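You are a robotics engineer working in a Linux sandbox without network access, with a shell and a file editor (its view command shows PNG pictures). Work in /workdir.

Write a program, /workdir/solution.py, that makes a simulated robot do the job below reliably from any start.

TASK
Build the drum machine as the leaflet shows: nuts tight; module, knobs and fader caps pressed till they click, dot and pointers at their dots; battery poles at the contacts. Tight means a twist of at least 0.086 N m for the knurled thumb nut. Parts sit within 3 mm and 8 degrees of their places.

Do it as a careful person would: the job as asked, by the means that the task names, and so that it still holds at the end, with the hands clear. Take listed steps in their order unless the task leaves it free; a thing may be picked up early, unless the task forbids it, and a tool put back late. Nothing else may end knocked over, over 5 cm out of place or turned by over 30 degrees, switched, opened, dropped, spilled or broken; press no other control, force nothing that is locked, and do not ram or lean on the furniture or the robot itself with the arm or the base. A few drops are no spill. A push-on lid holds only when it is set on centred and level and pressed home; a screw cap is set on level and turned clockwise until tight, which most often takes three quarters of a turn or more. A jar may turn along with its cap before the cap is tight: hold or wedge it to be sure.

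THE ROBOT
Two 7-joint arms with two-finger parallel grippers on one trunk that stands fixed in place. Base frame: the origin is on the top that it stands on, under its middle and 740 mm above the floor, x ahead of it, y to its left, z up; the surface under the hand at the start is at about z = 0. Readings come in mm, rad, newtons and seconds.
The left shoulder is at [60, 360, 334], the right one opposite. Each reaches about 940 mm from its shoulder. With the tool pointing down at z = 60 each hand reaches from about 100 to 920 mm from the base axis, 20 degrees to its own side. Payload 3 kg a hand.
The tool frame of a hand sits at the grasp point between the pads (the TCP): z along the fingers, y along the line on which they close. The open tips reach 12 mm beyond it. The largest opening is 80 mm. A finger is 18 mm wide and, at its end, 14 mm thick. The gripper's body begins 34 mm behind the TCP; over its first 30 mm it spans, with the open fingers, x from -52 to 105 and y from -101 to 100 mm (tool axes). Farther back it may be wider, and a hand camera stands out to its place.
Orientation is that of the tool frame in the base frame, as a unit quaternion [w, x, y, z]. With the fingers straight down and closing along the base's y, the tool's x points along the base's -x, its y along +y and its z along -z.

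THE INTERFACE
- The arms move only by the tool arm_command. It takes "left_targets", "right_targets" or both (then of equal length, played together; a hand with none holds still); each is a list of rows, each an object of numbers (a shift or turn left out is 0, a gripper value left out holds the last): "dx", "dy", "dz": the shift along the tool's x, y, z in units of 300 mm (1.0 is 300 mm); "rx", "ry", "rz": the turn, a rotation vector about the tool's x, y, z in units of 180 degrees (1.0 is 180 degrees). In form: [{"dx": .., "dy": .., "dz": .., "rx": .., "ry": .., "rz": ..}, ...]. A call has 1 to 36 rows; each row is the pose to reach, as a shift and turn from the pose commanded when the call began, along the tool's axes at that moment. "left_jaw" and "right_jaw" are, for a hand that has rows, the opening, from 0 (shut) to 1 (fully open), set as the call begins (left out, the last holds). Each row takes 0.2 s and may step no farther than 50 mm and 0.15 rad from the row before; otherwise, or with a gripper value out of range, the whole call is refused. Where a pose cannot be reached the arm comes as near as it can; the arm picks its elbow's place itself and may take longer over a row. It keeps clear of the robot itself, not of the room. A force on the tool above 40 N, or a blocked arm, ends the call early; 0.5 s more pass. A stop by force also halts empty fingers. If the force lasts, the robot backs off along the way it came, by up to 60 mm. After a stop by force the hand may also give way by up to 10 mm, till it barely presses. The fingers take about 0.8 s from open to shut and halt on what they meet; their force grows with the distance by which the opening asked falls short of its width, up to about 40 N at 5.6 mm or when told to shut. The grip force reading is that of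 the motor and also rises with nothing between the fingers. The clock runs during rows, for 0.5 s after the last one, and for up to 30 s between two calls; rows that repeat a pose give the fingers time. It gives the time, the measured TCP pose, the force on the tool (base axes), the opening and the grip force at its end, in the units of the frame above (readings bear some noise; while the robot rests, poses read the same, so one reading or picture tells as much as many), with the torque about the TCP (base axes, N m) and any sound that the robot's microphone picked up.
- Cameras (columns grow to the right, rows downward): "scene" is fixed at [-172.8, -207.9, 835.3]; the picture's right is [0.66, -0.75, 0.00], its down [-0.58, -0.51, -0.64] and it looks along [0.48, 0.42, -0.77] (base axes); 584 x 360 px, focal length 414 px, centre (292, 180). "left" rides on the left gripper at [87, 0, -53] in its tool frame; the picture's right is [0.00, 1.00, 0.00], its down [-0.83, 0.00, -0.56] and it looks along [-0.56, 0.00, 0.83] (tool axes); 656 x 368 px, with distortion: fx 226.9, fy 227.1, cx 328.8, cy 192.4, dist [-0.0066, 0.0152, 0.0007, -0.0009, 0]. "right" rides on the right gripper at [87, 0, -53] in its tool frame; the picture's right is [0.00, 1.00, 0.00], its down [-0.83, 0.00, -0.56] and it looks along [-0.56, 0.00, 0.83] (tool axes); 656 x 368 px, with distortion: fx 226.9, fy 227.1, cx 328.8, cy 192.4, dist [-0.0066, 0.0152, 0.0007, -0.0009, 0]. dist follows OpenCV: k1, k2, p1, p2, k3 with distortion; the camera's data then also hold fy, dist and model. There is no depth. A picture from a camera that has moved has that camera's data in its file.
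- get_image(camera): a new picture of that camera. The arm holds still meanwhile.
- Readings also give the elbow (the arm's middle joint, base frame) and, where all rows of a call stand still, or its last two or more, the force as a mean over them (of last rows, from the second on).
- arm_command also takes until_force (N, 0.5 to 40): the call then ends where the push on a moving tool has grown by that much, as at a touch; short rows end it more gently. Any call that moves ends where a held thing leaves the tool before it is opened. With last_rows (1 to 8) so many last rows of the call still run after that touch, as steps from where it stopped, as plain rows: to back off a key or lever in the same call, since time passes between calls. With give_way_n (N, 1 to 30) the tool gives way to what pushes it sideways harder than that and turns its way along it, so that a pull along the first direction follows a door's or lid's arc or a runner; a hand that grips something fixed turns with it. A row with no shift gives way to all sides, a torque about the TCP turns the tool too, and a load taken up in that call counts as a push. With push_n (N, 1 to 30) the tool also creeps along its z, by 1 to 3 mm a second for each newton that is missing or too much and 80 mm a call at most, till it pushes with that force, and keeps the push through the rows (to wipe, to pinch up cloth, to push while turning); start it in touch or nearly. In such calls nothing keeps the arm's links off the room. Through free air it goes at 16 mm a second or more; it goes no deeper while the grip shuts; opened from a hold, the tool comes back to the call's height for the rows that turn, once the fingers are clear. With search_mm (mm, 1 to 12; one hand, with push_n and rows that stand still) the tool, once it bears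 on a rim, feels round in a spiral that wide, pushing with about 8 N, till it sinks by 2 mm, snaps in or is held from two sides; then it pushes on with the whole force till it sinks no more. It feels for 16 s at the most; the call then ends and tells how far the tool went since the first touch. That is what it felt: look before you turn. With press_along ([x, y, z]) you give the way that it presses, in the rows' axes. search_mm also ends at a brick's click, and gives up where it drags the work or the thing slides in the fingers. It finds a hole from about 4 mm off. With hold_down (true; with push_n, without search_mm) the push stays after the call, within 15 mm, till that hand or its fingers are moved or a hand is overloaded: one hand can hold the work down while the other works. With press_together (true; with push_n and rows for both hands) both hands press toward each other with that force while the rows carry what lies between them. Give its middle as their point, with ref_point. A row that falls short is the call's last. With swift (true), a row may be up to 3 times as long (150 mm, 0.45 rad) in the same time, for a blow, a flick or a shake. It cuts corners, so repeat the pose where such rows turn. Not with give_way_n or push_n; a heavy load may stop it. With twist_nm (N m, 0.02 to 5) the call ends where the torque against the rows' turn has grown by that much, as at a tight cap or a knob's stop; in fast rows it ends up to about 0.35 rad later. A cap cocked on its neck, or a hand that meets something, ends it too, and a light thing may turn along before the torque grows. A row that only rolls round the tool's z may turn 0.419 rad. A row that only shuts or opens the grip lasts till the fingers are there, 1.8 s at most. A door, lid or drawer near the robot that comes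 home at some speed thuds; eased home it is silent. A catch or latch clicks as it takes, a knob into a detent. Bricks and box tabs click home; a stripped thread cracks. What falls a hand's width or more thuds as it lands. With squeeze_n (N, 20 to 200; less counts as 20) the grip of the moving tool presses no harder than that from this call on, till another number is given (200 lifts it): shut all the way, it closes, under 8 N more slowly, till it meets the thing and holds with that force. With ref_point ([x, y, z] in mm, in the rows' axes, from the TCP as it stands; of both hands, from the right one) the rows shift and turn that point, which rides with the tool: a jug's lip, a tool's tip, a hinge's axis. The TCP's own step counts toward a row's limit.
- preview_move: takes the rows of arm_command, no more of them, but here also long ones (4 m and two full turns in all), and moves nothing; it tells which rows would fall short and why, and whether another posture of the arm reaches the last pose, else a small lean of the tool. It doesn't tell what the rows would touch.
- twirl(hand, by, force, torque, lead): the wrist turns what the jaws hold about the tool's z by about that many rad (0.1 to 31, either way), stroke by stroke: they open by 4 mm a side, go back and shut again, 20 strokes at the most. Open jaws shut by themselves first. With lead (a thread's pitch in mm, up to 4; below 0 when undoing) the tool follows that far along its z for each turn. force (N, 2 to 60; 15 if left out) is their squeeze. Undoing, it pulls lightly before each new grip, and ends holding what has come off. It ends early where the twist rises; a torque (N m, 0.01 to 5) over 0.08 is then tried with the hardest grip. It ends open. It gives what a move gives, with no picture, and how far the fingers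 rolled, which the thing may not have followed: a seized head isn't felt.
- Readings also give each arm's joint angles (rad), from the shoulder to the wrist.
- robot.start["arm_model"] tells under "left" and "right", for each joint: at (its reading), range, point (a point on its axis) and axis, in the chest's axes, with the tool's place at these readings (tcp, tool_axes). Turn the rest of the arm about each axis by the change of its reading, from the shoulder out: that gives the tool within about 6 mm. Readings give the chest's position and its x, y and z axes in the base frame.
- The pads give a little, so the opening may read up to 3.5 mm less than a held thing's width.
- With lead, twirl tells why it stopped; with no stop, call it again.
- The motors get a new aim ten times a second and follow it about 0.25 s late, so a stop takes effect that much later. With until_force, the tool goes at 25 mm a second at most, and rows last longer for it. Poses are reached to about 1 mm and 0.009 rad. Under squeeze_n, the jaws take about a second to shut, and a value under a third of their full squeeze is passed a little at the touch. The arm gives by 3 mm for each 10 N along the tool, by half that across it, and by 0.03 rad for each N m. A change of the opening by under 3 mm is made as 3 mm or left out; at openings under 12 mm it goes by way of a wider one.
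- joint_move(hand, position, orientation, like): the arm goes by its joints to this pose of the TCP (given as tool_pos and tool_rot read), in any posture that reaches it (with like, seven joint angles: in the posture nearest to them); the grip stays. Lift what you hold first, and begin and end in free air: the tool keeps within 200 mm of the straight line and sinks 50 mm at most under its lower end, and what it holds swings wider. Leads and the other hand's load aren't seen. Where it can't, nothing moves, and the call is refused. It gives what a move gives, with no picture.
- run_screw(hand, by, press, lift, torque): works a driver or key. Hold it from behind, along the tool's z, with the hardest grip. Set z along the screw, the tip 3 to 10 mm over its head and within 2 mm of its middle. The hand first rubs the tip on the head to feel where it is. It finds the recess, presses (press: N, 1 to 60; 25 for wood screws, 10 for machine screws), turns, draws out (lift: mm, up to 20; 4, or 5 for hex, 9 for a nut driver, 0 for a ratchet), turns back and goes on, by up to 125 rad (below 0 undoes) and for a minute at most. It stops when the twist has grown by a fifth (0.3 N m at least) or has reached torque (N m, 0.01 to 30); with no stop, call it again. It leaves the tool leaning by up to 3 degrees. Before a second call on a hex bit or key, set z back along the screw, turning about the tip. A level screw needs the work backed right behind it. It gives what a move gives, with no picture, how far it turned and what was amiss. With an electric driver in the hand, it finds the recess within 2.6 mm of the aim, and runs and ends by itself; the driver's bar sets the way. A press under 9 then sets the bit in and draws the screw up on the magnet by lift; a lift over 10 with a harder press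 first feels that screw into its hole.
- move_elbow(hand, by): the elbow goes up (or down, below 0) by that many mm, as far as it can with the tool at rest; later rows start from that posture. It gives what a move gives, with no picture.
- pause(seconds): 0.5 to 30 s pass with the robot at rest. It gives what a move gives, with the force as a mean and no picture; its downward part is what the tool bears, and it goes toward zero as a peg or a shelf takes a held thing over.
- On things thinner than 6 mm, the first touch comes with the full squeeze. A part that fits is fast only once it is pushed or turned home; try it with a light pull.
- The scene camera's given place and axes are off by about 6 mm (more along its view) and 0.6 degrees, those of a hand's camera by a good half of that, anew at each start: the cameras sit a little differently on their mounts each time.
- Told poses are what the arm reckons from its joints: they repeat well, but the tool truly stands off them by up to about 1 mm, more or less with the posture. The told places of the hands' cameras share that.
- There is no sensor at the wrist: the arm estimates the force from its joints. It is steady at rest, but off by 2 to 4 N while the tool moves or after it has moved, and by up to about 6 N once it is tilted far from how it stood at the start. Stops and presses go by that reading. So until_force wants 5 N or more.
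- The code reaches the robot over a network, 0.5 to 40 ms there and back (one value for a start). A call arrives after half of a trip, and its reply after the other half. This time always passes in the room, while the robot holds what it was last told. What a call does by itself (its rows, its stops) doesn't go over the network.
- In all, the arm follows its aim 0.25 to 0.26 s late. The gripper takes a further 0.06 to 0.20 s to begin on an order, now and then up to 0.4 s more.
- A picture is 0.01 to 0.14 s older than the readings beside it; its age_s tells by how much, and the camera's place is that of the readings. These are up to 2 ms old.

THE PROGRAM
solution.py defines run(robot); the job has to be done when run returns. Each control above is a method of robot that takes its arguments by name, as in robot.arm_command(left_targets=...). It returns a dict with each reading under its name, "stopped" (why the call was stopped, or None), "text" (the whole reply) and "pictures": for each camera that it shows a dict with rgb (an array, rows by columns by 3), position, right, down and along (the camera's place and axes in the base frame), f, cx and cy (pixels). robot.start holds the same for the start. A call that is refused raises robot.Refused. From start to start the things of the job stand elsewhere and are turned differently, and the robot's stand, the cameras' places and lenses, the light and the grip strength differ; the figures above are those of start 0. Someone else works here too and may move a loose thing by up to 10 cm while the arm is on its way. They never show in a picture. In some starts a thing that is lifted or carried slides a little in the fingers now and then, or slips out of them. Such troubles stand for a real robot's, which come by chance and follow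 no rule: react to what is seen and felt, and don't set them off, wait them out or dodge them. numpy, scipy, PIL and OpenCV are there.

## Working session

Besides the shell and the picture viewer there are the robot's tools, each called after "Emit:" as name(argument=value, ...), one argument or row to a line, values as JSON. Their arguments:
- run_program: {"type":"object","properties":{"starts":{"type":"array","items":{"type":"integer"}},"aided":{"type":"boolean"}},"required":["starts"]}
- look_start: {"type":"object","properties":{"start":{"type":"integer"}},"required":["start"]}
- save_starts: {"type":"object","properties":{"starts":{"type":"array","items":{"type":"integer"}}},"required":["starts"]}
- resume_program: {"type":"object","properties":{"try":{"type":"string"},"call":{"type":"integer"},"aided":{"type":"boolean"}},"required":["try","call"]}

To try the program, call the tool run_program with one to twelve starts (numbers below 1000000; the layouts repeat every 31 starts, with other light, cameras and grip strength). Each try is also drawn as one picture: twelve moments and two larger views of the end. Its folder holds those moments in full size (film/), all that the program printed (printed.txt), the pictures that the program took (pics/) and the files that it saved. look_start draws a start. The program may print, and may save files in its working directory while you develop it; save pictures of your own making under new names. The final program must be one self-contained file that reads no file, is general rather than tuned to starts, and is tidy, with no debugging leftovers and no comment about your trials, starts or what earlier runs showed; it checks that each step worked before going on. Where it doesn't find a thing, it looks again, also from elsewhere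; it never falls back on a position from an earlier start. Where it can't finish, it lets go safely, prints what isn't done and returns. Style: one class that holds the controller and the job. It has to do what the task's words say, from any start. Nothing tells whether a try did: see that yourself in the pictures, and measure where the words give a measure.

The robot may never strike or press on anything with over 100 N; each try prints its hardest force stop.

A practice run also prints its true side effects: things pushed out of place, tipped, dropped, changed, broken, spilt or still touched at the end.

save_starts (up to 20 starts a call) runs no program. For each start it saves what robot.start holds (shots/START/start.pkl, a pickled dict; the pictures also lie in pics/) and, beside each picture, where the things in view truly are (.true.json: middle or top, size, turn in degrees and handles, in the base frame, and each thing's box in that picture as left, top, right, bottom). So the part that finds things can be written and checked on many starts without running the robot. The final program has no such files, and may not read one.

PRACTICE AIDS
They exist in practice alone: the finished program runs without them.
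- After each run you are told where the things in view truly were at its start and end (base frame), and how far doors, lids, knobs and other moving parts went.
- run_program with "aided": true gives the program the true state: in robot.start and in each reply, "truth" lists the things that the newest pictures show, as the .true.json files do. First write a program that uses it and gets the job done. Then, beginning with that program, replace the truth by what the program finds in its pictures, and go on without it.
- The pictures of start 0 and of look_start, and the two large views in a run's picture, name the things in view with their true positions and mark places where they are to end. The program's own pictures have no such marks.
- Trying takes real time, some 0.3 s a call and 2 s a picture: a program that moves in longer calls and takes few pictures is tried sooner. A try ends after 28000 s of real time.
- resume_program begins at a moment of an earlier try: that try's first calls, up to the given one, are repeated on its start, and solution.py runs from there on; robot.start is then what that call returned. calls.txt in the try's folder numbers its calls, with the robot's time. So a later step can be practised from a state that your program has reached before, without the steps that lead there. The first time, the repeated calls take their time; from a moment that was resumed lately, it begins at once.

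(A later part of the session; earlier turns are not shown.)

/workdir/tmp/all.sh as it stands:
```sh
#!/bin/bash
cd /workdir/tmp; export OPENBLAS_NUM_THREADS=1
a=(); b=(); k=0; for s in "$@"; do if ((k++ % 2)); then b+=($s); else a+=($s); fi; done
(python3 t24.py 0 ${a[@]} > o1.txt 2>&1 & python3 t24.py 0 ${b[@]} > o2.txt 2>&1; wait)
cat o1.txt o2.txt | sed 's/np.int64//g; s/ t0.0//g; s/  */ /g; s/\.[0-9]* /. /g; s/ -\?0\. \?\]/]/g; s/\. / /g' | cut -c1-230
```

```bash
cd /workdir; cat src/55_plan.py src/60_watch.py
```

```text
    # ------------------------------------------------------------------ plans

    def _grip(self, kind, yaw):
        """An upright tool pose on a part, in the part's frame."""
        return self._down(*(HANDLE if kind == "plate" else (0.0, 0.0)), HANDLING[kind].tips + TIP, yaw)

    @staticmethod
    def _span(kind, grip):
        """The width of a part between the fingers."""
        length, width = SOLIDS[kind][kind == "plate"][:2]
        length = BATTERY_LENGTH if kind == "battery" else length
        return np.abs(grip[:2, 1]) @ [length, width] if width else length

    def _dip(self, hand, pose, foot, opening, ignore, near=None):
        """The goal from which a hand goes straight down to a pose, where its part's foot is that high."""
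        for top in (CARRY_HEIGHT, LOW_CARRY_HEIGHT):
            poses = [self._raised(pose, share * (top - foot)) for share in (0.0, 0.5, 1.0)]
            goal = self._reach(hand, poses, opening, ignore=ignore, near=near,
                               other_joints=self._rest_posture(self._other(hand), pose[:3, 3]))
            if goal or np.linalg.norm(pose[:2, 3] - self.arms[hand].shoulder[:2]) > 300:
                return goal
        return None

    def _raised(self, pose, height):
        """A tool pose drawn up by some height, and back a little if the tool leans."""
        return self._shifted(pose, *(-height * pose[:2, 2]), height)

    def _pick(self, hand, part, grip, opening, ignore=()):
        """The goal from which a hand can take a part in some grip, or None."""
        foot = min(part.pose[2, 3], self._outline(part.kind, part.pose)[:, 2].min())
        pick = self._dip(hand, part.pose @ grip, foot, opening, [*self._under(part), *ignore], self._joints(hand))
        if pick:
            vars(pick).update(part=part, grip=grip, opening=opening)
        return pick

    def _bites(self, part):
        """Tool poses all round a part in which the fingers get a hold on it, squarely or not.

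        They come with their stance (yaw, lean, roll), the part's half width in them and a cost.
        """
        main = 2 if not SOLIDS[part.kind][0][1] else np.abs(part.pose[2, :3]).argmin()
        square = np.degrees(np.arctan2(*part.pose[1::-1, main]))
        table = np.array(list(product(square + np.arange(0, 360, 15), LEANS, (0, -10, 10, -20, 20),
                                      (0, -6, 6, -12, 12, -18, 18), (3, 0, -2.5, -5))))
        stances, along, depth = table[:, :3], table[:, 3:4], table[:, 4:]
        poses = np.tile(np.eye(4), (len(table), 1, 1))
        poses[:, :3, :3] = Rotation.from_euler("ZYX", stances, degrees=True).as_matrix() @ POINTING_DOWN[:3, :3]
        poses[:, :3, 3] = self._middle(part) + along * poses[:, :3, 0] + (depth - TIP) * poses[:, :3, 2]
        skin = np.vstack([self._along(self._ring(length, width, x, y, z), 2.5)[:, :3]
                          for length, width, foot, top, x, y, _ in SOLIDS[part.kind][part.kind == "plate":]
                          for z in np.linspace(foot, top, 2 + int((top - foot) / 3))])
        x, y, z = np.moveaxis(np.float32(self._apply(part.pose, skin) - poses[:, None, :3, 3]) @ np.float32(poses[:, :3, :3]), 2, 0)
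        between, gripped = (np.abs(x) < 10) & (z < TIP + 1), (np.abs(x) < 7.5) & (z < TIP - 2)
        halves = np.array([(side * y * between).max(1) for side in (-1, 1)])
        touching = np.min([(gripped & (side * y > half[:, None] - 1)).sum(1) for side, half in zip((-1, 1), halves)], 0)
        costs = 8 / np.sqrt(touching + 0.1) + np.ptp(halves, axis=0) / 2 + np.abs(table[:, 1:4]) @ [1 / 20, 1 / 6, 1 / 10]
        good = (touching >= 2) & (halves.min(0) > 4.5)
        return poses[good], stances[good], halves.max(0)[good], costs[good]

    def _pinches(self, part):
        """The best hold on a part in each stance that leaves the hand room.

        If these are few, the hand may come down beside the part, and sweep it in as it shuts.
        """
        centred, stances, halves, costs = self._bites(part)
        pinches = {}
        for room, aside in ((GRIP_ROOM, 0), (3.5, 0), (17, 12), (17, -12), (29, 24), (29, -24)):
            if aside and len(pinches) > 40:
                break
            poses = centred.copy()
            poses[:, :2, 3] += aside * poses[:, :2, 1]
            gaps = self._pinch_gaps(part, poses, halves, room)
            for index in np.flatnonzero((gaps > 0) & (halves + room <= FULL_OPENING / 2)):
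                stance = tuple(stances[index])
                pinch = SimpleNamespace(grip=np.linalg.inv(part.pose) @ poses[index], lean=stance[1],
                                        opening=2 * (halves[index] + room),
                                        cost=costs[index] + np.sqrt(abs(room - GRIP_ROOM)) + max(4 - gaps[index] / 3, 0))
                pinches[stance] = self._cheapest([pinch, pinches.get(stance)])
        return list(pinches.values())

    def _pinch_gaps(self, part, poses, halves, room):
        """For tool poses on a part of some half widths, by how much the open hand has more room than it needs."""
        def placed(points, spreads=np.zeros(1)):
            spread = points[:, :3] + spreads[:, None, None] * np.sign(points[:, 1:2]) * [0, 1, 0]
            return poses[:, None, :3, 3] + spread @ np.swapaxes(poses[:, :3, :3], 1, 2)

        body = ARM_SPHERES[ARM_SPHERES[:, 0] == 6, 1:]
        fingers = np.vstack([FINGER_SPHERES, FINGER_SPHERES * [1, -1, 1, 1]])
        middles = np.concatenate([placed(body), placed(fingers, halves + room)], 1)
        radii = np.r_[body[:, 3], fingers[:, 3]]
        bases = np.vstack([self._base_spheres(hand) for hand in HANDS])
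        gaps = np.minimum.reduce([self._room_gap(middles, radii, self._under(part)) - ROOM_GAP,
                                  self._gap(middles, radii, bases) - ROBOT_GAP,
                                  (middles[..., 2] - radii)[:, :len(body)].min(1) - 2 - ROOM_GAP])
        swept = placed(self._finger_points(room), halves)
        free = (gaps > 0) & (swept[..., 2].min(1) > 1.5)
        things = [other for other in self.loose if self._apart(other, part) < 80 and (other is not part or part.kind == "plate")]
        things += [self._thing("works", None, self.case.pose), *self._fitted()] * self._aloft(part)
        for thing in things:
            free[free] = self._distance(thing, swept[free]).min(1, initial=np.inf) > 1.2
        return gaps * free

    @staticmethod
    def _finger_points(room):
        """Points, in the frame of a shut tool, that fill the fingers and the room that they take to open a little."""
        return np.array([(x, side * y, z) for z, half, thick in ((TIP, 9, FINGER), (-5, 9, 15), (-22, 11, 27))
                         for x in np.linspace(-half, half, 4) for side in (-1, 1) for y in np.linspace(1.5, room + thick, 6)])

    def _reachable(self, part, pinches, count):
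        """Picks for the cheapest of some pinches that an arm can reach, till there are so many."""
        picks = []
        for pinch in sorted(pinches, key=lambda pinch: pinch.cost):
            for pick in filter(None, (self._pick(hand, part, pinch.grip, pinch.opening) for hand in HANDS)):
                pick.pinch, pick.cost = pinch, pick.cost + pinch.cost
                picks.append(pick)
            if sum(pick.cost < FLIP + pinch.cost for pick in picks) >= count:
                break
        return sorted(picks, key=lambda pick: pick.cost)[:count]

    def _crowded(self, step, grip):
        """Whether a finger in some grip would come down on a pad that sits beside a step's seat."""
        return step.kind == "pad" and abs(grip[0, 1]) > 0.5 and any(
            other.seat[1:] == step.seat[1:] and abs(other.seat[0] - step.seat[0]) < 50 for other in self.done)

    def _seatings(self, hand, step):
        """The ways in which a hand can bring a part to a step's seat: the one that it holds, or any."""
        way, held = HANDLING[step.kind], self.held[hand]
        if held:
            grips = [self._pose(yaw=turn) @ np.linalg.inv(held.pose) for turn in range(0, 360, way.turn)]
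        else:
            grips = [self._grip(step.kind, yaw) for yaw in way.grips]
        seatings = []
        for grip in grips:
            seating = self._dip(hand, self._seat(step) @ grip, step.seat[2], self._span(step.kind, grip) + way.free,
                                [self.case], self._joints(hand) if held else None)
            if seating and step.kind == "nut":
                back, on = self._stroke(hand, seating.joints, self._rest_posture(self._other(hand), seating.pose[:3, 3]))
                seating.cost += 400 / (back + on) - on / 400 if back + on >= 60 and on >= 30 else np.inf
            if seating and np.isfinite(seating.cost):
                vars(seating).update(grip=grip, yaw=round(self._yaw(grip)), cost=seating.cost + 6 * self._crowded(step, grip))
                seatings.append(seating)
        return seatings

    def _stroke(self, hand, joints, other_joints=None):
        """By how many degrees a hand in some posture can roll anticlockwise and clockwise."""
        rolls = np.arange(-260, 261, 5)
        sweep = joints + np.outer(np.radians(rolls), np.eye(7)[6])
        robot, room, _ = self._gaps(hand, sweep, 30.0, ignore=[self.case], other_joints=other_joints)
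        limits = self.arms[hand].limits[6]
        clear = (robot > ROBOT_GAP + 4) & (room > 8) & (np.abs(sweep[:, 6] - limits.mean()) < np.ptp(limits) / 2 - 0.6)
        stretches = ndimage.label(clear | (rolls == 0))[0]
        window = rolls[stretches == stretches[rolls == 0]]
        return -window[0], window[-1]

    def _plan(self, parts, step, seatings, ignore=()):
        """The cheapest way to take one of some parts straight to a step's seat, or None."""
        way = HANDLING[step.kind]
        plans = []
        for hand, part, yaw in product(HANDS, parts, way.grips):
            fitting = [seating for seating in seatings[hand] if (seating.yaw - yaw) % way.turn == 0]
            grip = self._grip(step.kind, yaw)
            pick = fitting and self._pick(hand, part, grip, self._span(step.kind, grip) + 2 * GRIP_ROOM, ignore)
            plans += [SimpleNamespace(pick=pick, seating=seating, spot=None,
                                      cost=pick.cost + seating.cost + 0.3 * np.abs(pick.joints - seating.joints).sum()
                                      + (hand in self.parked) - part.measured) for seating in fitting if pick]
        return self._cheapest(plans)

    def _spots(self, part, yaw, hands):
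        """Free places on the table for a part, the handiest first for some hands."""
        places = np.array(list(product(range(140, 560, 20), range(-600, 701, 20), [0.0])))
        outline = self._outline(part.kind, self._pose(yaw=yaw)) * [1, 1, 0]
        points = places[:, None] + np.vstack([outline, outline / 2, outline[:1] * 0]) + [0, 0, 3]
        radii = np.zeros(points.shape[1])
        bases = np.vstack([self._base_spheres(hand) for hand in HANDS])
        room = np.minimum(self._room_gap(points, radii, [part]), self._gap(points, radii, bases))
        cost = np.linalg.norm(places - part.pose[:3, 3], axis=1) - (6 if part.astray else 3) * np.minimum(room, 60 + 70 * part.astray)
        for hand in HANDS:
            reach = np.linalg.norm(places[:, :2] - self.arms[hand].shoulder[:2], axis=1)
            cost += 3 * np.maximum(320 - reach, (reach - 730) * (hand in hands)).clip(0)
        cost += 3 * np.maximum(220 - np.linalg.norm(places, axis=1), 0)
        cost[room < (8 if part.kind == "plate" else 28)] = np.inf
        return [self._pose(*places[index], yaw) for index in np.argsort(cost)[:30:5] if np.isfinite(cost[index])]

    def _relay_plan(self, parts, step, seatings):
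        """A way to set one of some parts down where it can be taken straight to a step's seat, or None."""
        picks = [pick for part in parts for pick in self._reachable(part, self._pinches(part), 6)]
        finisher = self._cheapest(seatings["left"] + seatings["right"]).hand
        for pick, turn in product(sorted(picks, key=lambda pick: pick.cost)[:6], (0, 30, -30, 90, -90, 180)):
            relays = []
            for spot in self._spots(pick.part, self._yaw(pick.part.pose) + turn, (pick.hand, finisher)):
                drop = self._dip(pick.hand, spot @ pick.grip, 0.0, pick.opening, [pick.part], pick.joints)
                plan = drop and self._plan([self._thing(*self._sort(step), spot)], step, seatings, [pick.part])
                if plan:
                    relays.append(SimpleNamespace(pick=pick, spot=spot, cost=pick.cost + drop.cost + plan.cost
                                                  + 0.3 * np.abs(drop.joints - pick.joints).sum()))
            if relays:
                return self._cheapest(relays)
        return None

    # ------------------------------------------------------------------ keeping track

    def _of_sort(self, sort, things):
        return [thing for thing in things if self._sort(thing) == sort]

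    def _missing(self, sort):
        """How many parts of a sort are not accounted for."""
        known = [part for part in self.loose if not part.doubts] + [held.thing for held in self.held.values() if held]
        return STOCK.get(sort, 1) - len(self._of_sort(sort, known + self.done))

    def _update(self, view):
        """Brings the small parts' places up to date with a picture: someone may have moved one."""
        def pixel(part):
            return self._project(view, part.pose[:3, 3] + [0, 0, 8])

        def plain(part):
            steep = np.linalg.norm(view.centre - part.pose[:3, 3]) < 2 * view.centre[2]
            return part.kind != "plate" and not part.astray and steep and not self._lookup(view.fingers, pixel(part), True)

        seen = list(filter(plain, self._parts_in([view])))
        for part in list(filter(plain, self.loose)):
            same = [other for other in self._of_sort(self._sort(part), seen) if self._apart(other, part) < 16]
            if same and self._apart(same[0], part) > 6:
                part.pose, part.measured = self._alike(part.kind, same[0].pose, part.pose), False
            elif not same and self._lookup(view.table, pixel(part), False):
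                self._forget(part)
        for part in seen:
            sort = self._sort(part)
            wanted = len(self._of_sort(sort, self.done)) < STOCK[sort] and self._missing(sort) >= 0
            new = all(self._distance(other, part.pose[:3, 3]) > 6 for other in self.loose)
            if wanted and new and part.score > 0.6 and self._mapped(part) < 40:
                self.loose.append(part)
                self._unmap([part])

    def _forget(self, part):
        self.loose = [other for other in self.loose if other is not part]

    def _alike(self, kind, pose, like):
        """Of the poses that are all one for a kind of part, the one turned most like another."""
        turn = SYMMETRY[kind] or 1e-3
        return pose @ self._pose(yaw=turn * np.round((self._yaw(like) - self._yaw(pose)) / turn))

    def _locate(self, view, kind, pose, ways, turn=0):
        """Fits a part to a picture: shifted along some ways by some steps, and turned within a range.

        The plate is large enough to be fitted in all six freedoms. The battery's band is as dark as
        a shadow, so it is told by its colour.
        """
        shots = self._part_shots(view, kind)
        if kind == "plate":
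            return self._fit(shots, pose, np.eye(6), (9, 6, 3, 2), stiffness=0.5)
        hints = []
        if kind == "battery":
            unbanded = self._coloured(self._tint(view), "orange") | view.table
            hints = [(view, cv2.blur(unbanded.astype(np.float32), (3, 3)), *shots[1][2:])]
        turn *= kind != "nut"
        pose = self._hunt(shots + hints, pose, ways, np.arange(-turn / 2, turn / 2 + 1, 4))
        freedoms = [(*way, 0, 0, 0) for way, _ in ways] + [(0, 0, 0, *30 * pose[:3, 2])] * bool(turn)
        fit = self._fit(shots, pose, freedoms, (2, 1.5), stiffness=0.3)
        if hints:
            fit.share = min(fit.share + 0.25, 1 - self._covers(view, unbanded, fit.pose, *MARKS[kind].shape))
        elif kind in MARKS:
            fine = self._fit(shots[1:], fit.pose, freedoms, (1.5, 1.5), stiffness=3.0)
            fit.pose, fit.share = fine.pose, min(fit.share + 0.2, fine.share)
        return fit

    def _covers(self, view, mask, pose, length, width, x, y, z):
        """The share of a level face of a part that a mask covers."""
        points = self._along(self._ring(0.65 * length, 0.65 * width, x, y, z), 1.0)[:, :3]
        return self._lookup(mask, self._project(view, self._apply(pose, points)), False).mean()

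    def _measure(self, view, part):
        """Finds just how a part stands on the table, and tells whether it does so the right way up."""
        ways = [(way, np.arange(-13, 14)) for way in np.eye(3)[:2]]
        plate = part.kind == "plate"
        fit = self._locate(view, part.kind, part.pose if plate else self._standing(part), ways, HANDLING[part.kind].turn)
        part.astray = fit.share < (SURE if plate else UPRIGHT)
        if not part.astray:
            part.pose, part.measured, part.doubts = fit.pose, True, 0
        elif plate:
            self._forget(part)
        return not part.astray

    def _on_seat(self, view, step):
        """The pose of a step's part if a picture shows it on its seat or a little above it, else None."""
        ways = [(np.eye(3)[2], np.arange(-2, 7, 0.5)), (view.tool[:3, 1], np.arange(-2, 2.5, 0.5))]
        fit = self._locate(view, step.kind, self._seat(step), ways, 360 if step.kind == "knob" else 24)
        length, width, _, top, x, y, _ = SOLIDS[step.kind][0]
        coloured = self._covers(view, self._coloured(self._tint(view), step.colour), fit.pose, length, width, x, y, top)
        return fit.pose if fit.share > SURE and (step.kind == "plate" or coloured > 0.55) else None

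    def _track_case(self, view, hide=()):
        """Finds just how the case stands, for the hand that took a picture over it; tells whether it is there.

        A little height and tilt are let in as well: they take up the arm's own errors in this posture.
        """
        shots = self._case_shots(view, hide)
        level = self._pose(*self.case.pose[:2, 3], 0.0, self._yaw(self.case.pose))
        fit = self._fit(shots, level, ON_TABLE, (7, 4, 2, 2))
        if fit.share < SURE:
            self._find_case(view.camera)
            return False
        self.case.pose = self._fit(shots[:1], fit.pose, np.diag([1, 1, 0.75, 0.2, 0.2, 1]), (2, 2), stiffness=2.0).pose
        return True

    def _find_case(self, hand):
        """Looks for the case from high above, near its last place."""
        x, y = self.case.pose[:2, 3]
        for dx, dy in ((0, 0), (80, -80), (80, 80)):
            view = self._look(hand, x + dx, y + dy)
            case = view and self._find_large("case", [view])
            if case:
                self.case.pose = case.pose
                return
        raise self.Trouble("the case is not to be seen")

    def _search(self, sort, first=()):
        """Looks for a missing part of some sort: from some spots first, then all over the table."""
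        hands = sorted(HANDS, key=self.parked.__contains__)
        examined = []
        for hand, *spot in [*first, *((hand, *spot) for hand in hands for spot in SURVEY_SPOTS[hand])]:
            with suppress(self.Trouble):
                self._take_over(hand, np.array(spot))
                view = self._look(hand, *spot)
                if view:
                    self._seek(view, sort, examined)
            if self._missing(sort) <= 0:
                return

    def _seek(self, view, sort, examined):
        """Adds the parts of a sort that a picture shows; those that are in doubt are examined, once."""
        if sort[0] == "plate":
            self.loose += filter(None, [self._find_plate(view) or self._find_large("plate", [view])])
            return
        self._update(view)
        for part in self._suspects(view, sort):
            if self._missing(sort) > 0 and all(self._apart(part, other) > 25 for other in examined):
                examined.append(part)
                if self._examine(part):
                    self.loose.append(part)
```

```bash
cd /workdir; cat src/65_handle.py src/70_job.py
```

```text
    # ------------------------------------------------------------------ handling

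    def _close_by(self, hand, pose):
        """Whether a hand is about straight over a pose."""
        change = self._between(self.aim[hand], self._raised(pose, self.aim[hand][2, 3] - pose[2, 3]))
        return np.linalg.norm(change[:3]) < 20 and np.linalg.norm(change[3:]) < 12

    def _hover(self, pick):
        """Brings a hand over a part and measures it; tells whether it can be taken as planned."""
        part = pick.part
        view = self._view_from(pick)
        self._update(view)
        if not any(part is other for other in self.loose):
            return False
        if not self._measure(view, part):
            self.barred.append(pick)
            return False
        return self._close_by(pick.hand, part.pose @ pick.grip) and bool(self._pick(pick.hand, part, pick.grip, pick.opening))

    def _grasp(self, pick):
        """Shuts a hand on the part under it, and finds how that sits in the fingers."""
        hand, part = pick.hand, pick.part
        grip = part.pose @ pick.grip
        sight = part.pose[:3, 3] - self._apply(self.aim[hand], CAMERA)
        self._line(hand, self._raised(grip, self.aim[hand][2, 3] - grip[2, 3] - 8), grip,
                   opening=pick.opening, until_force=12)
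        part.measured = False
        self._expect_at(hand, grip)
        width = self._jaws(hand, 0, squeeze_n=200)
        if not 7 < width < pick.opening - 2.5:
            raise self.Trouble(f"the fingers did not shut on the {part.kind}")
        if not part.astray:
            part.pose = self._centred(self._snap(hand), part.kind, part.pose, sight)
        self._forget(part)
        self.held[hand] = SimpleNamespace(thing=part, pose=np.linalg.inv(self._tool(hand)) @ part.pose, width=width, tries=0)

    def _centred(self, view, kind, pose, sight):
        """The pose of a part that the fingers have shut on, given the line of sight on which it was seen before."""
        across = view.tool[:3, 1]
        middle = self._apply(pose, (*HANDLE, 0) if kind == "plate" else (0, 0, 0))
        pose = self._shifted(pose, *(across * (across @ (view.tool[:3, 3] - middle))))
        ways = [(sight / np.linalg.norm(sight), np.arange(-2.5, 3, 0.5)), (across, (-0.5, 0, 0.5))]
        fit = self._locate(view, kind, pose, ways, 64 * (kind == "knob"))
        return fit.pose if fit.share > SURE else pose

    def _pick_up(self, pick):
        self.barred.append(pick)
        self._grasp(pick)
        self.barred.pop()
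        hand = pick.hand
        self._line(hand, self._raised(self.aim[hand], pick.pose[2, 3] - self.aim[hand][2, 3]), rest=0)

    def _check_hold(self, view):
        """Follows a part that has slid down or turned in the fingers."""
        held = self.held[view.camera]
        ways = [(np.eye(3)[2], np.arange(-9, 2.5, 0.5)), (view.tool[:3, 1], (-0.5, 0, 0.5))]
        fit = self._locate(view, held.thing.kind, view.tool @ held.pose, ways, 120 * (held.thing.kind == "knob"))
        if fit.share > SURE:
            held.pose = np.linalg.inv(view.tool) @ fit.pose

    def _let_go(self, hand, free):
        """Opens the fingers by so much and draws them straight up."""
        self.held[hand] = None
        self._jaws(hand, self.state[hand + "_width"] + free)
        self._draw_up(hand)

    def _draw_up(self, hand):
        self.aim[hand] = self._tool(hand)
        height = CARRY_HEIGHT + 22 - self.aim[hand][2, 3]
        if height > 5:
            self._line(hand, self._raised(self.aim[hand], max(height, 30)), rest=2)
            self.aim[hand] = self._tool(hand)

    def _set_down(self, hand, spots):
        """Sets what a hand holds on the table, in the handiest of some poses."""
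        held = self.held[hand]
        poses = [spot @ np.linalg.inv(held.pose) for spot in spots]
        goals = [(self._dip(hand, pose, 0.0, held.width + 10, (), self._joints(hand)), pose) for pose in poses]
        for goal, pose in sorted((pair for pair in goals if pair[0]), key=lambda pair: pair[0].cost):
            self._update(self._view_from(goal))
            if self._dip(hand, pose, 0.0, held.width + 10, ()):
                self._line(hand, self._raised(pose, 10), until_force=12, rest=0)
                self._expect_at(hand, self._raised(pose, 10))
                self._line(hand, self._raised(pose, -1), step=2.5, until_force=8)
                held.thing.pose = self._tool(hand) @ held.pose
                held.thing.pose, held.thing.astray = self._standing(held.thing), False
                self.loose.append(held.thing)
                return self._let_go(hand, 8.0)
        raise self.Trouble(f"there is no room to set the {held.thing.kind} down")

    def _put_aside(self, hand, lean=0.0):
        """Sets what a hand holds down at a free place: upright, or if it has fallen, with the tool at some lean."""
        held = self.held[hand]
        spots = []
        for yaw in range(0, 360, 45):
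            pose = self._down(0, 0, 0, yaw, lean) if held.thing.astray else self._pose(yaw=yaw) @ np.linalg.inv(held.pose)
            lying = pose @ held.pose
            lowest = min(self._apply(lying, self._corners(*SOLIDS[held.thing.kind]))[:, 2].min(),
                         self._apply(pose, self._finger_points(held.width / 2))[:, 2].min() - 2.5) if held.thing.astray else 0.0
            spots += [self._shifted(lying, *(spot[:2, 3] - lying[:2, 3]), -lowest)
                      for spot in self._spots(held.thing, self._yaw(lying), [hand])]
        self._set_down(hand, spots)

    def _in_case(self, hand):
        """The pose of what a hand holds, in the case's frame."""
        return np.linalg.inv(self.case.pose) @ self._tool(hand) @ self.held[hand].pose

    def _insert(self, hand, step, grip):
        """Lowers the part in a hand onto its seat, feeling for the way in if it bears on a rim."""
        def sunk():
            return self.clicked and way.push or self._in_case(hand)[2, 3] < rest + 1.8

        way = HANDLING[step.kind]
        rest = way.rest + 4.0 * self._crowded(step, grip)
        pose = self._seat(step) @ grip
        over = self._shifted(pose, z=way.entry + 4 - step.seat[2])
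        self._line(hand, self._shifted(pose, z=self.aim[hand][2, 3] - pose[2, 3] - 2), over, until_force=12)
        self._expect_at(hand, over)
        if step.kind != "pad":
            self._align(hand, over)
        self.clicked, self.run = False, 0.0
        self._line(hand, self._shifted(self.aim[hand], z=rest - 0.7 - way.entry - 4), step=2.5, until_force=9)
        if not sunk() and step.kind not in ("pad", "plate"):
            self._play(hand, [self.aim[hand]] * 3, push_n=8, search_mm=3)
        if not sunk():
            raise self.Trouble(f"the {step.kind} does not go into its seat")

    def _point(self, hand):
        """Turns the knob in a hand on its shaft till it points at its dot."""
        for _ in range(3):
            self._check_hold(self._snap(hand))
            askew = self._yaw(self._in_case(hand))
            if abs(askew) < 3:
                return
            knob = self.aim[hand] @ self.held[hand].pose
            self._line(hand, knob @ self._pose(yaw=-askew) @ np.linalg.inv(self.held[hand].pose), rest=2)
        raise self.Trouble("the knob does not turn to its dot")

    def _press(self, hand, step):
        """Presses the part in a hand till it clicks."""
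        for more in (0, 3, 6):
            if not self.clicked:
                self._play(hand, [self.aim[hand]] * 10, push_n=HANDLING[step.kind].push + more)
        if not self.clicked:
            self._misgive(f"the {step.kind} does not click")

    def _roll(self, hand, place, yaw, turn, opening=None, wait=0, **options):
        """Rolls a hand at a place by a turn that ends at a yaw, after some rows' wait for the jaws."""
        count = int(abs(turn) / 23.5) + 1
        rows = [self._down(*place, yaw + turn * (row / count - 1)) for row in range(1, count + 1)]
        self._play(hand, [self.aim[hand]] * wait + rows, opening, **options)
        self._expect_at(hand, rows[-1])

    def _screw(self, hand, step):
        """Runs the nut in a hand down its stud in strokes of the wrist, and tightens it."""
        back, on = self._stroke(hand, self._joints(hand))
        if back + on < 45:
            raise self.Trouble("the wrist has no room to turn the nut")
        end = self._yaw(self.aim[hand]) - on
        nut = self._tool(hand) @ self.held[hand].pose
        axis = (*nut[:2, 3], self._seat(step)[2, 3] + HANDLING["nut"].tips + TIP + 2)
        opening = SOLIDS["nut"][0][0] + HANDLING["nut"].free
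        self.held[hand] = None
        self._jaws(hand, opening)
        self._line(hand, self._down(*axis, end + on), rest=0)
        turn = on
        while self.run < FREE_RUN:
            self._roll(hand, axis, end, -turn, 0, 2, squeeze_n=20)
            if self.state[hand + "_width"] < 10:
                raise self.Trouble("the nut is not on its stud")
            self.run += turn
            turn = np.clip(FREE_RUN - self.run, 30, back + on) if self.run < FREE_RUN else min(back + on, 150)
            self._roll(hand, axis, end + turn, turn, opening, 1)
        for _ in range(int(1500 / turn)):
            self._call("twirl", hand=hand, by=np.radians(turn), torque=NUT_TORQUE, lead=PITCH)
            self.aim[hand] = self._tool(hand)
            if "torque asked" in self.state["text"]:
                return
            self._line(hand, self._down(*axis, end + turn), opening=opening, rest=0)
        raise self.Trouble("the nut does not get tight")

    # ------------------------------------------------------------------ the job

    def _fetch(self, step):
        """Takes up a part for a step, in a grip that can bring it to its seat; gives the hand."""
        sort = self._sort(step)
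        for _ in range(16):
            if all(part.doubts for part in self._of_sort(sort, self.loose)):
                self._search(sort)
            parts = self._of_sort(sort, self.loose)
            if not parts:
                raise self.Trouble(f"no {step.colour} {step.kind} is to be seen")
            parts = [part for part in parts if part.doubts == min(other.doubts for other in parts)]
            strays = [part for part in parts if part.astray or self._aloft(part)]
            if strays:
                self._right(strays[0])
                continue
            seatings = {hand: self._seatings(hand, step) for hand in HANDS}
            plan = self._plan(parts, step, seatings)
            if any(seatings.values()) and (not plan or plan.cost > FLIP):
                plan = self._cheapest([plan, self._relay_plan(parts, step, seatings)])
            if not plan:
                self._look_closer(parts)
                raise self.Trouble(f"neither hand can bring the {step.kind} to its seat")
            hand = plan.pick.hand
            if step.kind == "plate" and plan.spot is None and self.gauged != hand:
                if self._gauge(plan.seating, step):
                    self._review(hand)
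                    self.gauged = hand
            elif self._hover(plan.pick):
                self._pick_up(plan.pick)
                if plan.spot is None:
                    return hand
                self._set_down(hand, [plan.spot])
        raise self.Trouble(f"the {step.kind} is not where it is seen")

    def _gauge(self, seating, step):
        """Measures the case with an empty hand from over a seat; gives the picture if the hand is still over it."""
        view = self._view_from(seating)
        return self._track_case(view) and self._close_by(seating.hand, self._seat(step) @ seating.grip) and view

    def _review(self, hand):
        """After a fall, makes sure that the parts which lie loose in the case are still in their seats."""
        steps = [step for step in self.done if self.shaken and not HANDLING[step.kind].push]
        for view in self._circle([hand], self.case.pose, 3) if steps else []:
            steps = [step for step in steps if not self._sits(view, step)]
        self.shaken = False
        self.done = [step for step in self.done if step not in steps]
        if steps:
            raise self.Trouble(f"the {steps[0].kind} has been knocked out of its seat")

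    def _deliver(self, hand, step):
        """Brings the part in a hand over its seat; gives the tool's pose on the part as it is to sit.

        The plate hides the case from the camera, so for it the case has to be gauged beforehand.
        """
        held = self.held[hand]
        held.tries += 1
        for _ in range(4):
            ready = held.tries <= 2 and (self.gauged == hand if step.kind == "plate" else not held.thing.astray)
            seating = ready and self._cheapest(self._seatings(hand, step))
            if not seating:
                self._put_aside(hand)
                raise self.Trouble(f"the {step.kind} has to be taken anew")
            turn = seating.grip @ held.pose
            view = self._view_from(seating)
            self._check_hold(view)
            grip = turn @ np.linalg.inv(held.pose)
            if step.kind == "plate" or self._track_case(view, self._hulls(step.kind, view.tool @ held.pose)):
                if self._close_by(hand, self._seat(step) @ grip):
                    return grip
        raise self.Trouble(f"the {step.kind} does not come over its seat")

    def _regrip(self, step):
        """Takes hold again of a part that was left on its seat; gives the hand."""
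        seating = self._cheapest(seating for hand in HANDS for seating in self._seatings(hand, step))
        view = seating and self._gauge(seating, step)
        if not view:
            self.barred.clear()
            raise self.Trouble(f"no hand comes over the {step.kind}")
        pose = self._on_seat(view, step)
        if pose is None:
            self.placed = None
            raise self.Trouble(f"the {step.kind} has left its seat")
        vars(seating).update(part=self._thing(*self._sort(step), pose),
                             opening=self._span(step.kind, seating.grip) + HANDLING[step.kind].free)
        self._grasp(seating)
        return seating.hand

    def _misgive(self, reason):
        """Has a part's last work done again; if that changes nothing, says so and leaves it be."""
        self.misgivings += 1
        if self.misgivings <= 2:
            raise self.Trouble(reason)
        print(f"Not sure: {reason}.")

    def _sits(self, view, step):
        pose = self._on_seat(view, step)
        miss = np.full(6, np.inf) if pose is None else self._between(self._seat(step), pose)
        return np.linalg.norm(miss[:3]) < 4 and abs(miss[5]) < 8

    def _verify(self, hand, step):
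        """Checks in a picture that a step's part sits as it should."""
        view = self._snap(hand)
        if not ((step.kind == "plate" or self._track_case(view)) and self._sits(view, step)):
            self._misgive(f"the {step.kind} does not sit right")

    def _undone(self):
        return [step for step in STEPS if step not in self.done]

    def _attempt(self):
        """Does what is left of the next step."""
        step = self._undone()[0]
        way = HANDLING[step.kind]
        hand = next((hand for hand in HANDS if self.held[hand]), None)
        if self.placed:
            hand = self._regrip(step)
            if not way.push and step.kind != "nut":
                self.placed = None
                self._draw_up(hand)
        if not self.placed:
            hand = hand or self._fetch(step)
            self._insert(hand, step, self._deliver(hand, step))
            self.placed = step
        if step.kind == "knob" and not self.clicked:
            self._point(hand)
        if way.push:
            self._press(hand, step)
        if step.kind == "nut":
            self._screw(hand, step)
        self._let_go(hand, way.free)
        self._verify(hand, step)
        self.done.append(step)

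    def _recover(self):
        """Gets the hands up and free after some trouble, and looks for what has slipped out of them."""
        self.gauged = None
        for hand in HANDS:
            if self._tool(hand)[2, 3] < CARRY_HEIGHT and (self.placed or not self.held[hand]):
                self.aim[hand] = self._tool(hand)
                self._let_go(hand, 5.0)
            self._draw_up(hand)
        lost, self.lost = self.lost, None
        if lost and not self.placed:
            self._search(self._sort(lost.thing), [(lost.hand, *self._tool(lost.hand)[:2, 3], 300.0)])

    def _complete(self, action):
        """Tries something till it works, and recovers in between."""
        for attempt in range(ATTEMPTS):
            try:
                if attempt:
                    self._recover()
                return action()
            except self.Trouble:
                if attempt == ATTEMPTS - 1:
                    raise

    def _withdraw(self):
        """Sets down what is still held and takes the hands up and away."""
        for hand in HANDS:
            if self.held[hand] and self.placed:
                self._let_go(hand, 5.0)
            self._draw_up(hand)
            if self.held[hand]:
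                self._put_aside(hand)
            if self.case:
                self._park(hand, self.case.pose[:3, 3])

    def build(self):
        """Does the whole job, or as much of it as it can."""
        try:
            self._complete(self._survey)
            while self._undone():
                self._complete(self._attempt)
                self.barred, self.leeway, self.placed, self.misgivings = [], 0.0, None, 0
        except self.Trouble as trouble:
            print(f"Stopped: {trouble}.")
            print("Not done:", ", ".join(f"{step.colour} {step.kind}" for step in self._undone()))
        try:
            self._withdraw()
        except self.Trouble as trouble:
            print(f"The hands could not be taken away: {trouble}.")
```

```bash
cd /workdir; cat src/68_stray.py; cat dev/full.py; cat lg.sh dg.sh sm.sh all.sh build.sh
```

```text
    # ------------------------------------------------------------------ parts that have fallen

    def _middle(self, part):
        """The middle of a part, or of the plate's handle."""
        _, _, foot, top, x, y, _ = SOLIDS[part.kind][part.kind == "plate"]
        return self._apply(part.pose, (x, y, (foot + top) / 2))

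    def _standing(self, part):
        """The pose that a part would have if it stood upright on the table where it is."""
        pose = self._pose(*self._middle(part)[:2], 0.0, np.degrees(np.arctan2(*part.pose[1::-1, 0])))
        return pose @ self._pose(*np.negative(SOLIDS[part.kind][part.kind == "plate"][4:6]))

    def _fitted(self):
        """The parts on the case that the plate does not cover."""
        covered = ("module", "battery") * any(step.kind == "plate" for step in self.done)
        return [self._thing(*self._sort(step), self._seat(step)) for step in self.done if step.kind not in covered]

    def _unexplained(self, view, colour, part=None):
        """The patches of a colour that no known thing, other than a given part, accounts for."""
        known = [hull for other in self.loose + self._fitted() if other.colour == colour and other is not part
                 for hull in self._hulls(other.kind, other.pose)]
        return self._blobs(self._tint(view), colour, ~self._paint(view, known, grow=2), filled=0.25)

    def _suspects(self, view, sort):
        """Where a view may show a part of some sort, on the table or on the case; the likeliest first."""
        case = self._paint(view, self._hulls("case", self.case.pose, BULK))
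        matches = [self._match(view, blob, sort[0], 30.0 * self._lookup(case, blob.middle, False))
                   for blob in self._unexplained(view, sort[1])]
        parts = [self._thing(*sort, pose, cover) for cover, pose in matches if cover > 0.3]
        return sorted((part for part in parts if self._mapped(part) < 60), key=lambda part: -part.score)[:3]

    def _find_plate(self, view):
        """The loose plate, however it lies, from its pale patch in a picture; or None."""
        fits = []
        for blob, level in product(self._blobs(self._tint(view), "cream"), (3.0, 30.0, 50.0)):
            outline = np.float32([self._backproject(view, pixel, level)[:2] for pixel in blob.hull])
            middle, sides, yaw = cv2.minAreaRect(outline)
            if 150 < min(sides) and max(sides) < 260:
                fits += [self._fit(self._part_shots(view, "plate"), self._pose(*middle, level - 3, yaw + turn), np.eye(6),
                                   (9, 6, 4, 3, 2, 2), stiffness=0.1) for turn in range(0, 360, 90)]
        best = max(fits, key=lambda fit: fit.matched, default=None)
        return self._thing("plate", "cream", best.pose, best.share) if best and best.share > 0.6 else None

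    def _examine(self, part):
        """Fits a part that may lie anyhow to its outline from three sides; tells whether it is there."""
        middle = self._middle(part)
        ways = self._ring(2, 0)[:, :2].T
        outlines = []
        for view in self._circle(HANDS, self._pose(*middle[:2]), 3):
            blobs = [blob for blob in self._unexplained(view, part.colour, part)
                     if np.linalg.norm(self._backproject(view, blob.middle, middle[2]) - middle) < 30]
            if blobs:
                largest = max(blobs, key=lambda blob: blob.area)
                pieces = [blob.hull for blob in blobs if blob is largest or part.kind == "module"]
                outlines.append((view, (np.vstack(pieces) @ ways).max(0) + 1.0))
        if len(outlines) < 2:
            return False
        inside = self._apply(np.linalg.inv(part.pose), middle)
        corners = self._corners(*SOLIDS[part.kind]) - inside
        firm = 0.1 if self._aloft(part) else 1.0

        def misses(twist, start):
            """Marks and shadows only cut into an outline, and on the table a part lies on a face."""
            points = self._apply(self._twisted(start, twist), corners)
            beyond = np.concatenate([(self._project(view, points) @ ways).max(0) - reach for view, reach in outlines])
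            lift = points[:, 2].min() - np.clip(points[:, 2].min(), 0, SOLIDS[part.kind][0][2] if firm == 1 else 60)
            return np.r_[np.where(beyond > 0, np.log1p(np.abs(beyond)), beyond), np.tile([*firm * twist[3:5] / 4, lift], 3)]

        turns = np.array([[0, 0, 0], [180, 0, 0], [90, 0, 0], [0, 90, 0]])
        starts = [self._pose(*middle, yaw) @ self._twisted(np.eye(4), np.r_[0, 0, 0, turn])
                  for turn in turns for yaw in range(0, 360, 45)]
        fit, start = min(((least_squares(misses, np.zeros(6), loss="soft_l1", args=(start,), max_nfev=30), start)
                          for start in starts), key=lambda pair: pair[0].cost)
        if np.abs(fit.fun).mean() > 1.3:
            return False
        part.pose = self._twisted(start, fit.x) @ self._pose(*-inside)
        part.astray, part.doubts = True, 0
        if not self._aloft(part):
            self._confirm([view for view, _ in outlines], part)
        return True

    def _confirm(self, views, part):
        """Takes a part to stand upright if most of some pictures show that."""
        copies = [self._thing(*self._sort(part), part.pose) for _ in views]
        upright = [copy for view, copy in zip(views, copies) if self._measure(view, copy)]
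        part.astray = 2 * len(upright) < len(views)
        if not part.astray:
            part.pose, part.measured, part.doubts = upright[0].pose, True, 0

    def _look_closer(self, parts):
        """Maps what stands round some parts that no hand can get at, and lets the hands come closer to it."""
        self.barred.clear()
        self.leeway = min(self.leeway + 2, 6)
        for part in parts:
            part.doubts += 1
        for part in parts:
            views = self._circle(HANDS, self._pose(*self._middle(part)[:2]), 4)
            self._carve(views)
            if part.kind != "plate" and not part.astray:
                self._confirm(views, part)

    def _aloft(self, part):
        """Whether a part lies on the case, or on something else that is not the table."""
        points = self._outline("plate", part.pose) if part.kind == "plate" else self._middle(part)[None]
        return bool(self._distance(self.case, points * [1, 1, 0] + [0, 0, 20]).min() < 0 or points[:, 2].min() > 27)

    def _under(self, part):
        """What a hand that takes a part has to come close to."""
        return [part, self.case] if self._aloft(part) else [part]

    def _tipping(self, part, pinch):
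        """The tool's lean at which a fallen part is best set down from a pinch, and what that costs.

        A part on its head is to come on its side, any other on its foot or head. It is tipped on the
        way that it went before, and never stood on its end.
        """
        length, width = SOLIDS[part.kind][0][:2]
        upright = abs(part.pose[2, 2])
        on_head = upright > 0.9 and not self._aloft(part)
        onward = (part.pose @ pinch.grip)[:3, 1] @ part.axis * (not 0.35 < upright < 0.9)
        costs = {}
        for end in LEANS:
            rises = np.abs(self._down(0, 0, 0, 0, end) @ np.linalg.inv(pinch.grip))[2]
            costs[end] = (14 * (rises[2] if on_head else 1 - rises[2] ** 2) + 8 * rises[0] * (0 < width < length)
                          - 6 * onward * np.clip((end - pinch.lean) / 60, -1, 1) + abs(end) / 40)
        return min(costs.items(), key=lambda pair: pair[1])

    def _right(self, part):
        """Takes a fallen part off the case, or tips it over on to its next side."""
        if part.kind != "plate" and not self._examine(part):
            part.astray, part.doubts = False, part.doubts + 1
            if self._aloft(part):
                self._forget(part)
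            return
        if not (part.astray or self._aloft(part)):
            return
        pinches = self._pinches(part)
        for pinch in pinches:
            pinch.end, cost = self._tipping(part, pinch)
            pinch.cost += cost
        pick = self._cheapest(self._reachable(part, pinches, 6))
        if not pick:
            self._look_closer([part])
            raise self.Trouble(f"neither hand can get hold of the fallen {part.kind}")
        if part.astray:
            self._view_from(pick)
        elif not self._hover(pick):
            return
        self._pick_up(pick)
        turn = pick.pinch.end - pick.pinch.lean
        axis = [0, np.sign(turn), 0] if abs(turn) > 40 else part.axis @ self.aim[pick.hand][:3, :3]
        self._put_aside(pick.hand, pick.pinch.end)
        part.axis = self.aim[pick.hand][:3, :3] @ axis


class E(X):
    MAXTROUBLE = 9

    def _fit(self, shots, pose, freedoms, reaches, mount=None, **k):
        f = super()._fit(shots, pose, freedoms, reaches, mount, **k)
        if mount is not None: self.log('CAL', len(shots), self.show(f.pose), f.mount, f.matched, round(f.share, 2))
        elif not self.quiet: self.log('    fit', len(shots), len(freedoms), self.show(f.pose), 'd', self._between(pose, f.pose), f.matched, round(f.share, 2))
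        return f
    quiet = False
    troubles = 0

    def _find_large(self, kind, views):
        self.quiet = True
        try: r = super()._find_large(kind, views)
        finally: self.quiet = False
        self.log('FOUND', kind, r and (self.show(r.pose), r.score))
        return r

    def _survey(self):
        self.tag = 'survey'
        super()._survey()
        self.logtruth('case')
        pickle.dump(dict(mount=self.mount, case=self.case, loose=self.loose, solid=self.solid, distances=self.distances.astype(np.float16), wall=self.wall, table_tint=self.table_tint), open('world.pkl', 'wb'))
        self.log('LOOSE', len(self.loose), [(p.kind, p.colour, round(float(p.score), 1)) for p in self.loose if p.score < 1.5 or p.colour == 'black'])

    def _snap(self, camera):
        v = super()._snap(camera)
        k = self.pics[-1]; k.case = self.case and self.case.pose.copy(); k.done = len(self.done); k.placed = bool(self.placed)
        k.held = self.held.get(camera) and (self.held[camera].thing.kind, self.held[camera].pose.copy())
        k.loose = [(p.kind, p.colour, p.pose.copy()) for p in self.loose]
        return v

    def guard(self, name, f, *a):
        try:
            return f(*a)
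        except self.Trouble as e:
            self.log('TROUBLE', name, e, '@', [l.name for l in traceback.extract_tb(e.__traceback__)][2:]); self.troubles += 1
            if self.troubles > self.MAXTROUBLE: raise RuntimeError('too many troubles')
            raise

    def _attempt(self):
        step = self._undone()[0]
        self.log(f'STEP {len(self.done)} {step.kind} {step.colour} t{self.state["clock"]:.0f} real {time.time() - self.t0:.0f} call {self.ncall}')
        self.guard('attempt', super()._attempt)

    def _recover(self):
        self.tag = 'recover'
        if self.lost:
            self.log('SLIP', self.lost.thing.kind, 'from', self.lost.thing.pose[:2, 3], 'at', self._tool(self.lost.hand)[:3, 3])
            kind = self.lost.thing.kind
            self.guard('recover', super()._recover); self.logtruth(kind)
        else:
            self.guard('recover', super()._recover)

    def _update(self, view):
        before = [(p, p.pose.copy()) for p in self.loose]
        super()._update(view)
        for p, pose in before:
            if not any(p is o for o in self.loose): self.log('GONE', p.kind, p.colour, pose[:2, 3])
            elif np.abs(pose - p.pose).max() > 6: self.log('MOVED', p.kind, p.colour, pose[:2, 3], p.pose[:2, 3])
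        for p in self.loose:
            if not any(p is o for o, _ in before): self.log('NEW', p.kind, p.colour, p.pose[:2, 3], round(p.score, 2))

    def _hover(self, pick):
        self.tag = 'hover ' + pick.part.kind
        self.log('  HOVER', pick.hand, self.show(pick.part.pose), 'grip', self.show(pick.grip), 'w', round(pick.opening), 'cost', round(pick.cost, 1))
        return super()._hover(pick)

    def _regrip(self, step):
        self.tag = 'regrip ' + step.kind; self.log('REGRIP')
        return super()._regrip(step)

    def _search(self, sort, first=()):
        self.tag = 'search'; self.log('SEARCH', sort, first)
        return super()._search(sort, first)

    def _examine(self, part):
        self.tag = 'examine ' + part.kind
        t = time.process_time(); r = super()._examine(part)
        self.log('EXAMINED', r, part.kind, self._middle(part), 'up', part.pose[2, :3], 'astray', part.astray, 'cpu', round(time.process_time() - t, 1))
        self.near(part)
        return r

    def near(self, part):
        for t in self.truth or []:
            if part.kind in t['name'] and np.hypot(*(self._middle(part)[:2] - t['centre'][:2])) < 40:
                self.log('    TRUTH', t['name'], t['centre'], t['yaw'], t['tilt'], t['foot_top_z'])

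    def _pick_up(self, pick):
        if pick.part.astray: self.log('  STRAYPICK', pick.hand, self.show(pick.part.pose @ pick.grip), pick.pinch.lean, pick.pinch.end, round(pick.opening, 1), round(pick.cost, 1))
        return super()._pick_up(pick)

    def _point(self, hand):
        self.tag = 'point knob'
        super()._point(hand); self.log('  POINTED', self.show(self._in_case(hand)))

    def _check_hold(self, view):
        before = self.held[view.camera].pose
        super()._check_hold(view)
        self.log('  HOLD', self.held[view.camera].thing.kind, self._between(view.tool @ before, view.tool @ self.held[view.camera].pose))

    def _on_seat(self, view, step):
        p = super()._on_seat(view, step)
        self.log('  ONSEAT', step.kind, None if p is None else self._between(self._seat(step), p))
        return p

    def _grasp(self, pick):
        self.tag = 'grasp ' + pick.part.kind
        super()._grasp(pick)
        self.log('  HELD', self.show(np.linalg.inv(self.held[pick.hand].pose)))

    def _deliver(self, hand, step):
        self.tag = 'seat ' + step.kind
        return super()._deliver(hand, step)

    def _set_down(self, hand, spots):
        self.tag = 'setdown'; self.log('RELAY', hand, self.held[hand].thing.kind)
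        return super()._set_down(hand, spots)

    def _align(self, hand, pose):
        super()._align(hand, pose); self.log('  ALIGNED', self._between(self._tool(hand), pose))

    def _insert(self, hand, step, grip):
        try: super()._insert(hand, step, grip)
        finally:
            if self.held[hand]: self.log('  INSERTED', step.kind, 'foot-rest', round(self._in_case(hand)[2, 3] - HANDLING[step.kind].rest, 1), 'off', self._between(self._seat(step) @ grip, self._tool(hand)))

    def _verify(self, hand, step):
        self.tag = 'verify ' + step.kind
        try: super()._verify(hand, step)
        finally:
            seat = self._seat(step)[:2, 3]
            for t in self.truth or []:
                if 'case' in t['name'] or np.hypot(*(seat - t['centre'][:2])) < 15 and step.kind in t['name']:
                    self.log('    TRUTH', t['name'], t['centre'], t['yaw'], t['tilt'], t['foot_top_z'])


JOB = E
#!/bin/bash
# ./lg.sh RUN START : a run's log without joints/torques
d=$(ls -d /workdir/runs/$1_start${2:-*} | tail -1); echo $d
sed -E "s/ q\[[^]]*\]//; s/ T\[[^]]*\]//; s/'(left|right)_targets': /n/; s/'(left|right)_jaw'/jaw/; s/arm_c //; s/ r[0-9]+\.[0-9]//; s/; the commanded pose is now the measured one//g; s/'until_force'/uf/; s/ t0\.[0-4]//; s/ +/ /g; s/stopped: [^|]*//; s/\[ /[/g; s/the force on the tool changed by as much as was asked[^|]*/TOUCH /; s/ \(the readings are from after the stop\)//" $d/log.txt
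#!/bin/bash
# ./dg.sh RUN START : digest of a run
./lg.sh $1 $2 | awk 'f||/^STEP/{f=1;print}' | grep -v '^ #\|^ fit\|RELAY\|ALIGNED\|HOLD\|HELD\|MOVED\|HOVER\|TRUTH drum m\|^SEARCH' | sed -E 's/@.*//; s/cpu [0-9.]+$//; s/ astray//; s/real [0-9]+ call/c/' | cut -c1-${W:-130}
#!/bin/bash
# ./sm.sh RUN START.. : what went unusually in a run
r=$1; shift
for s in "$@"; do echo "== $s"; ./lg.sh $r $s | awk '/^STEP/{st=$2" "$3; if(st==last) next; last=st; n++; tm=$5} /TROUBLE|SLIP|RELAY|GONE|NEW|MOVED|REFUSED|Error|FOUND.*None|VERIFY.*BAD|out of reach|thud|crack|SEARCH/{print "["st"] "$0} /real time/{print "last step", st, tm, $0}' | cut -c1-${W:-170}; done
#!/bin/bash
# ./build.sh            -> final solution.py ; ./build.sh dev/x.py -> practice build with logging
cd /workdir
if [ -z "$1" ]; then cat src/[0-9]*.py > solution.py; else cat src/[0-9]*.py dev/base.py "$@" > solution.py; fi
cat src/[0-9]*.py > tmp/core.py
python3 -m py_compile solution.py && wc -l solution.pycat: all.sh: No such file or directory
```

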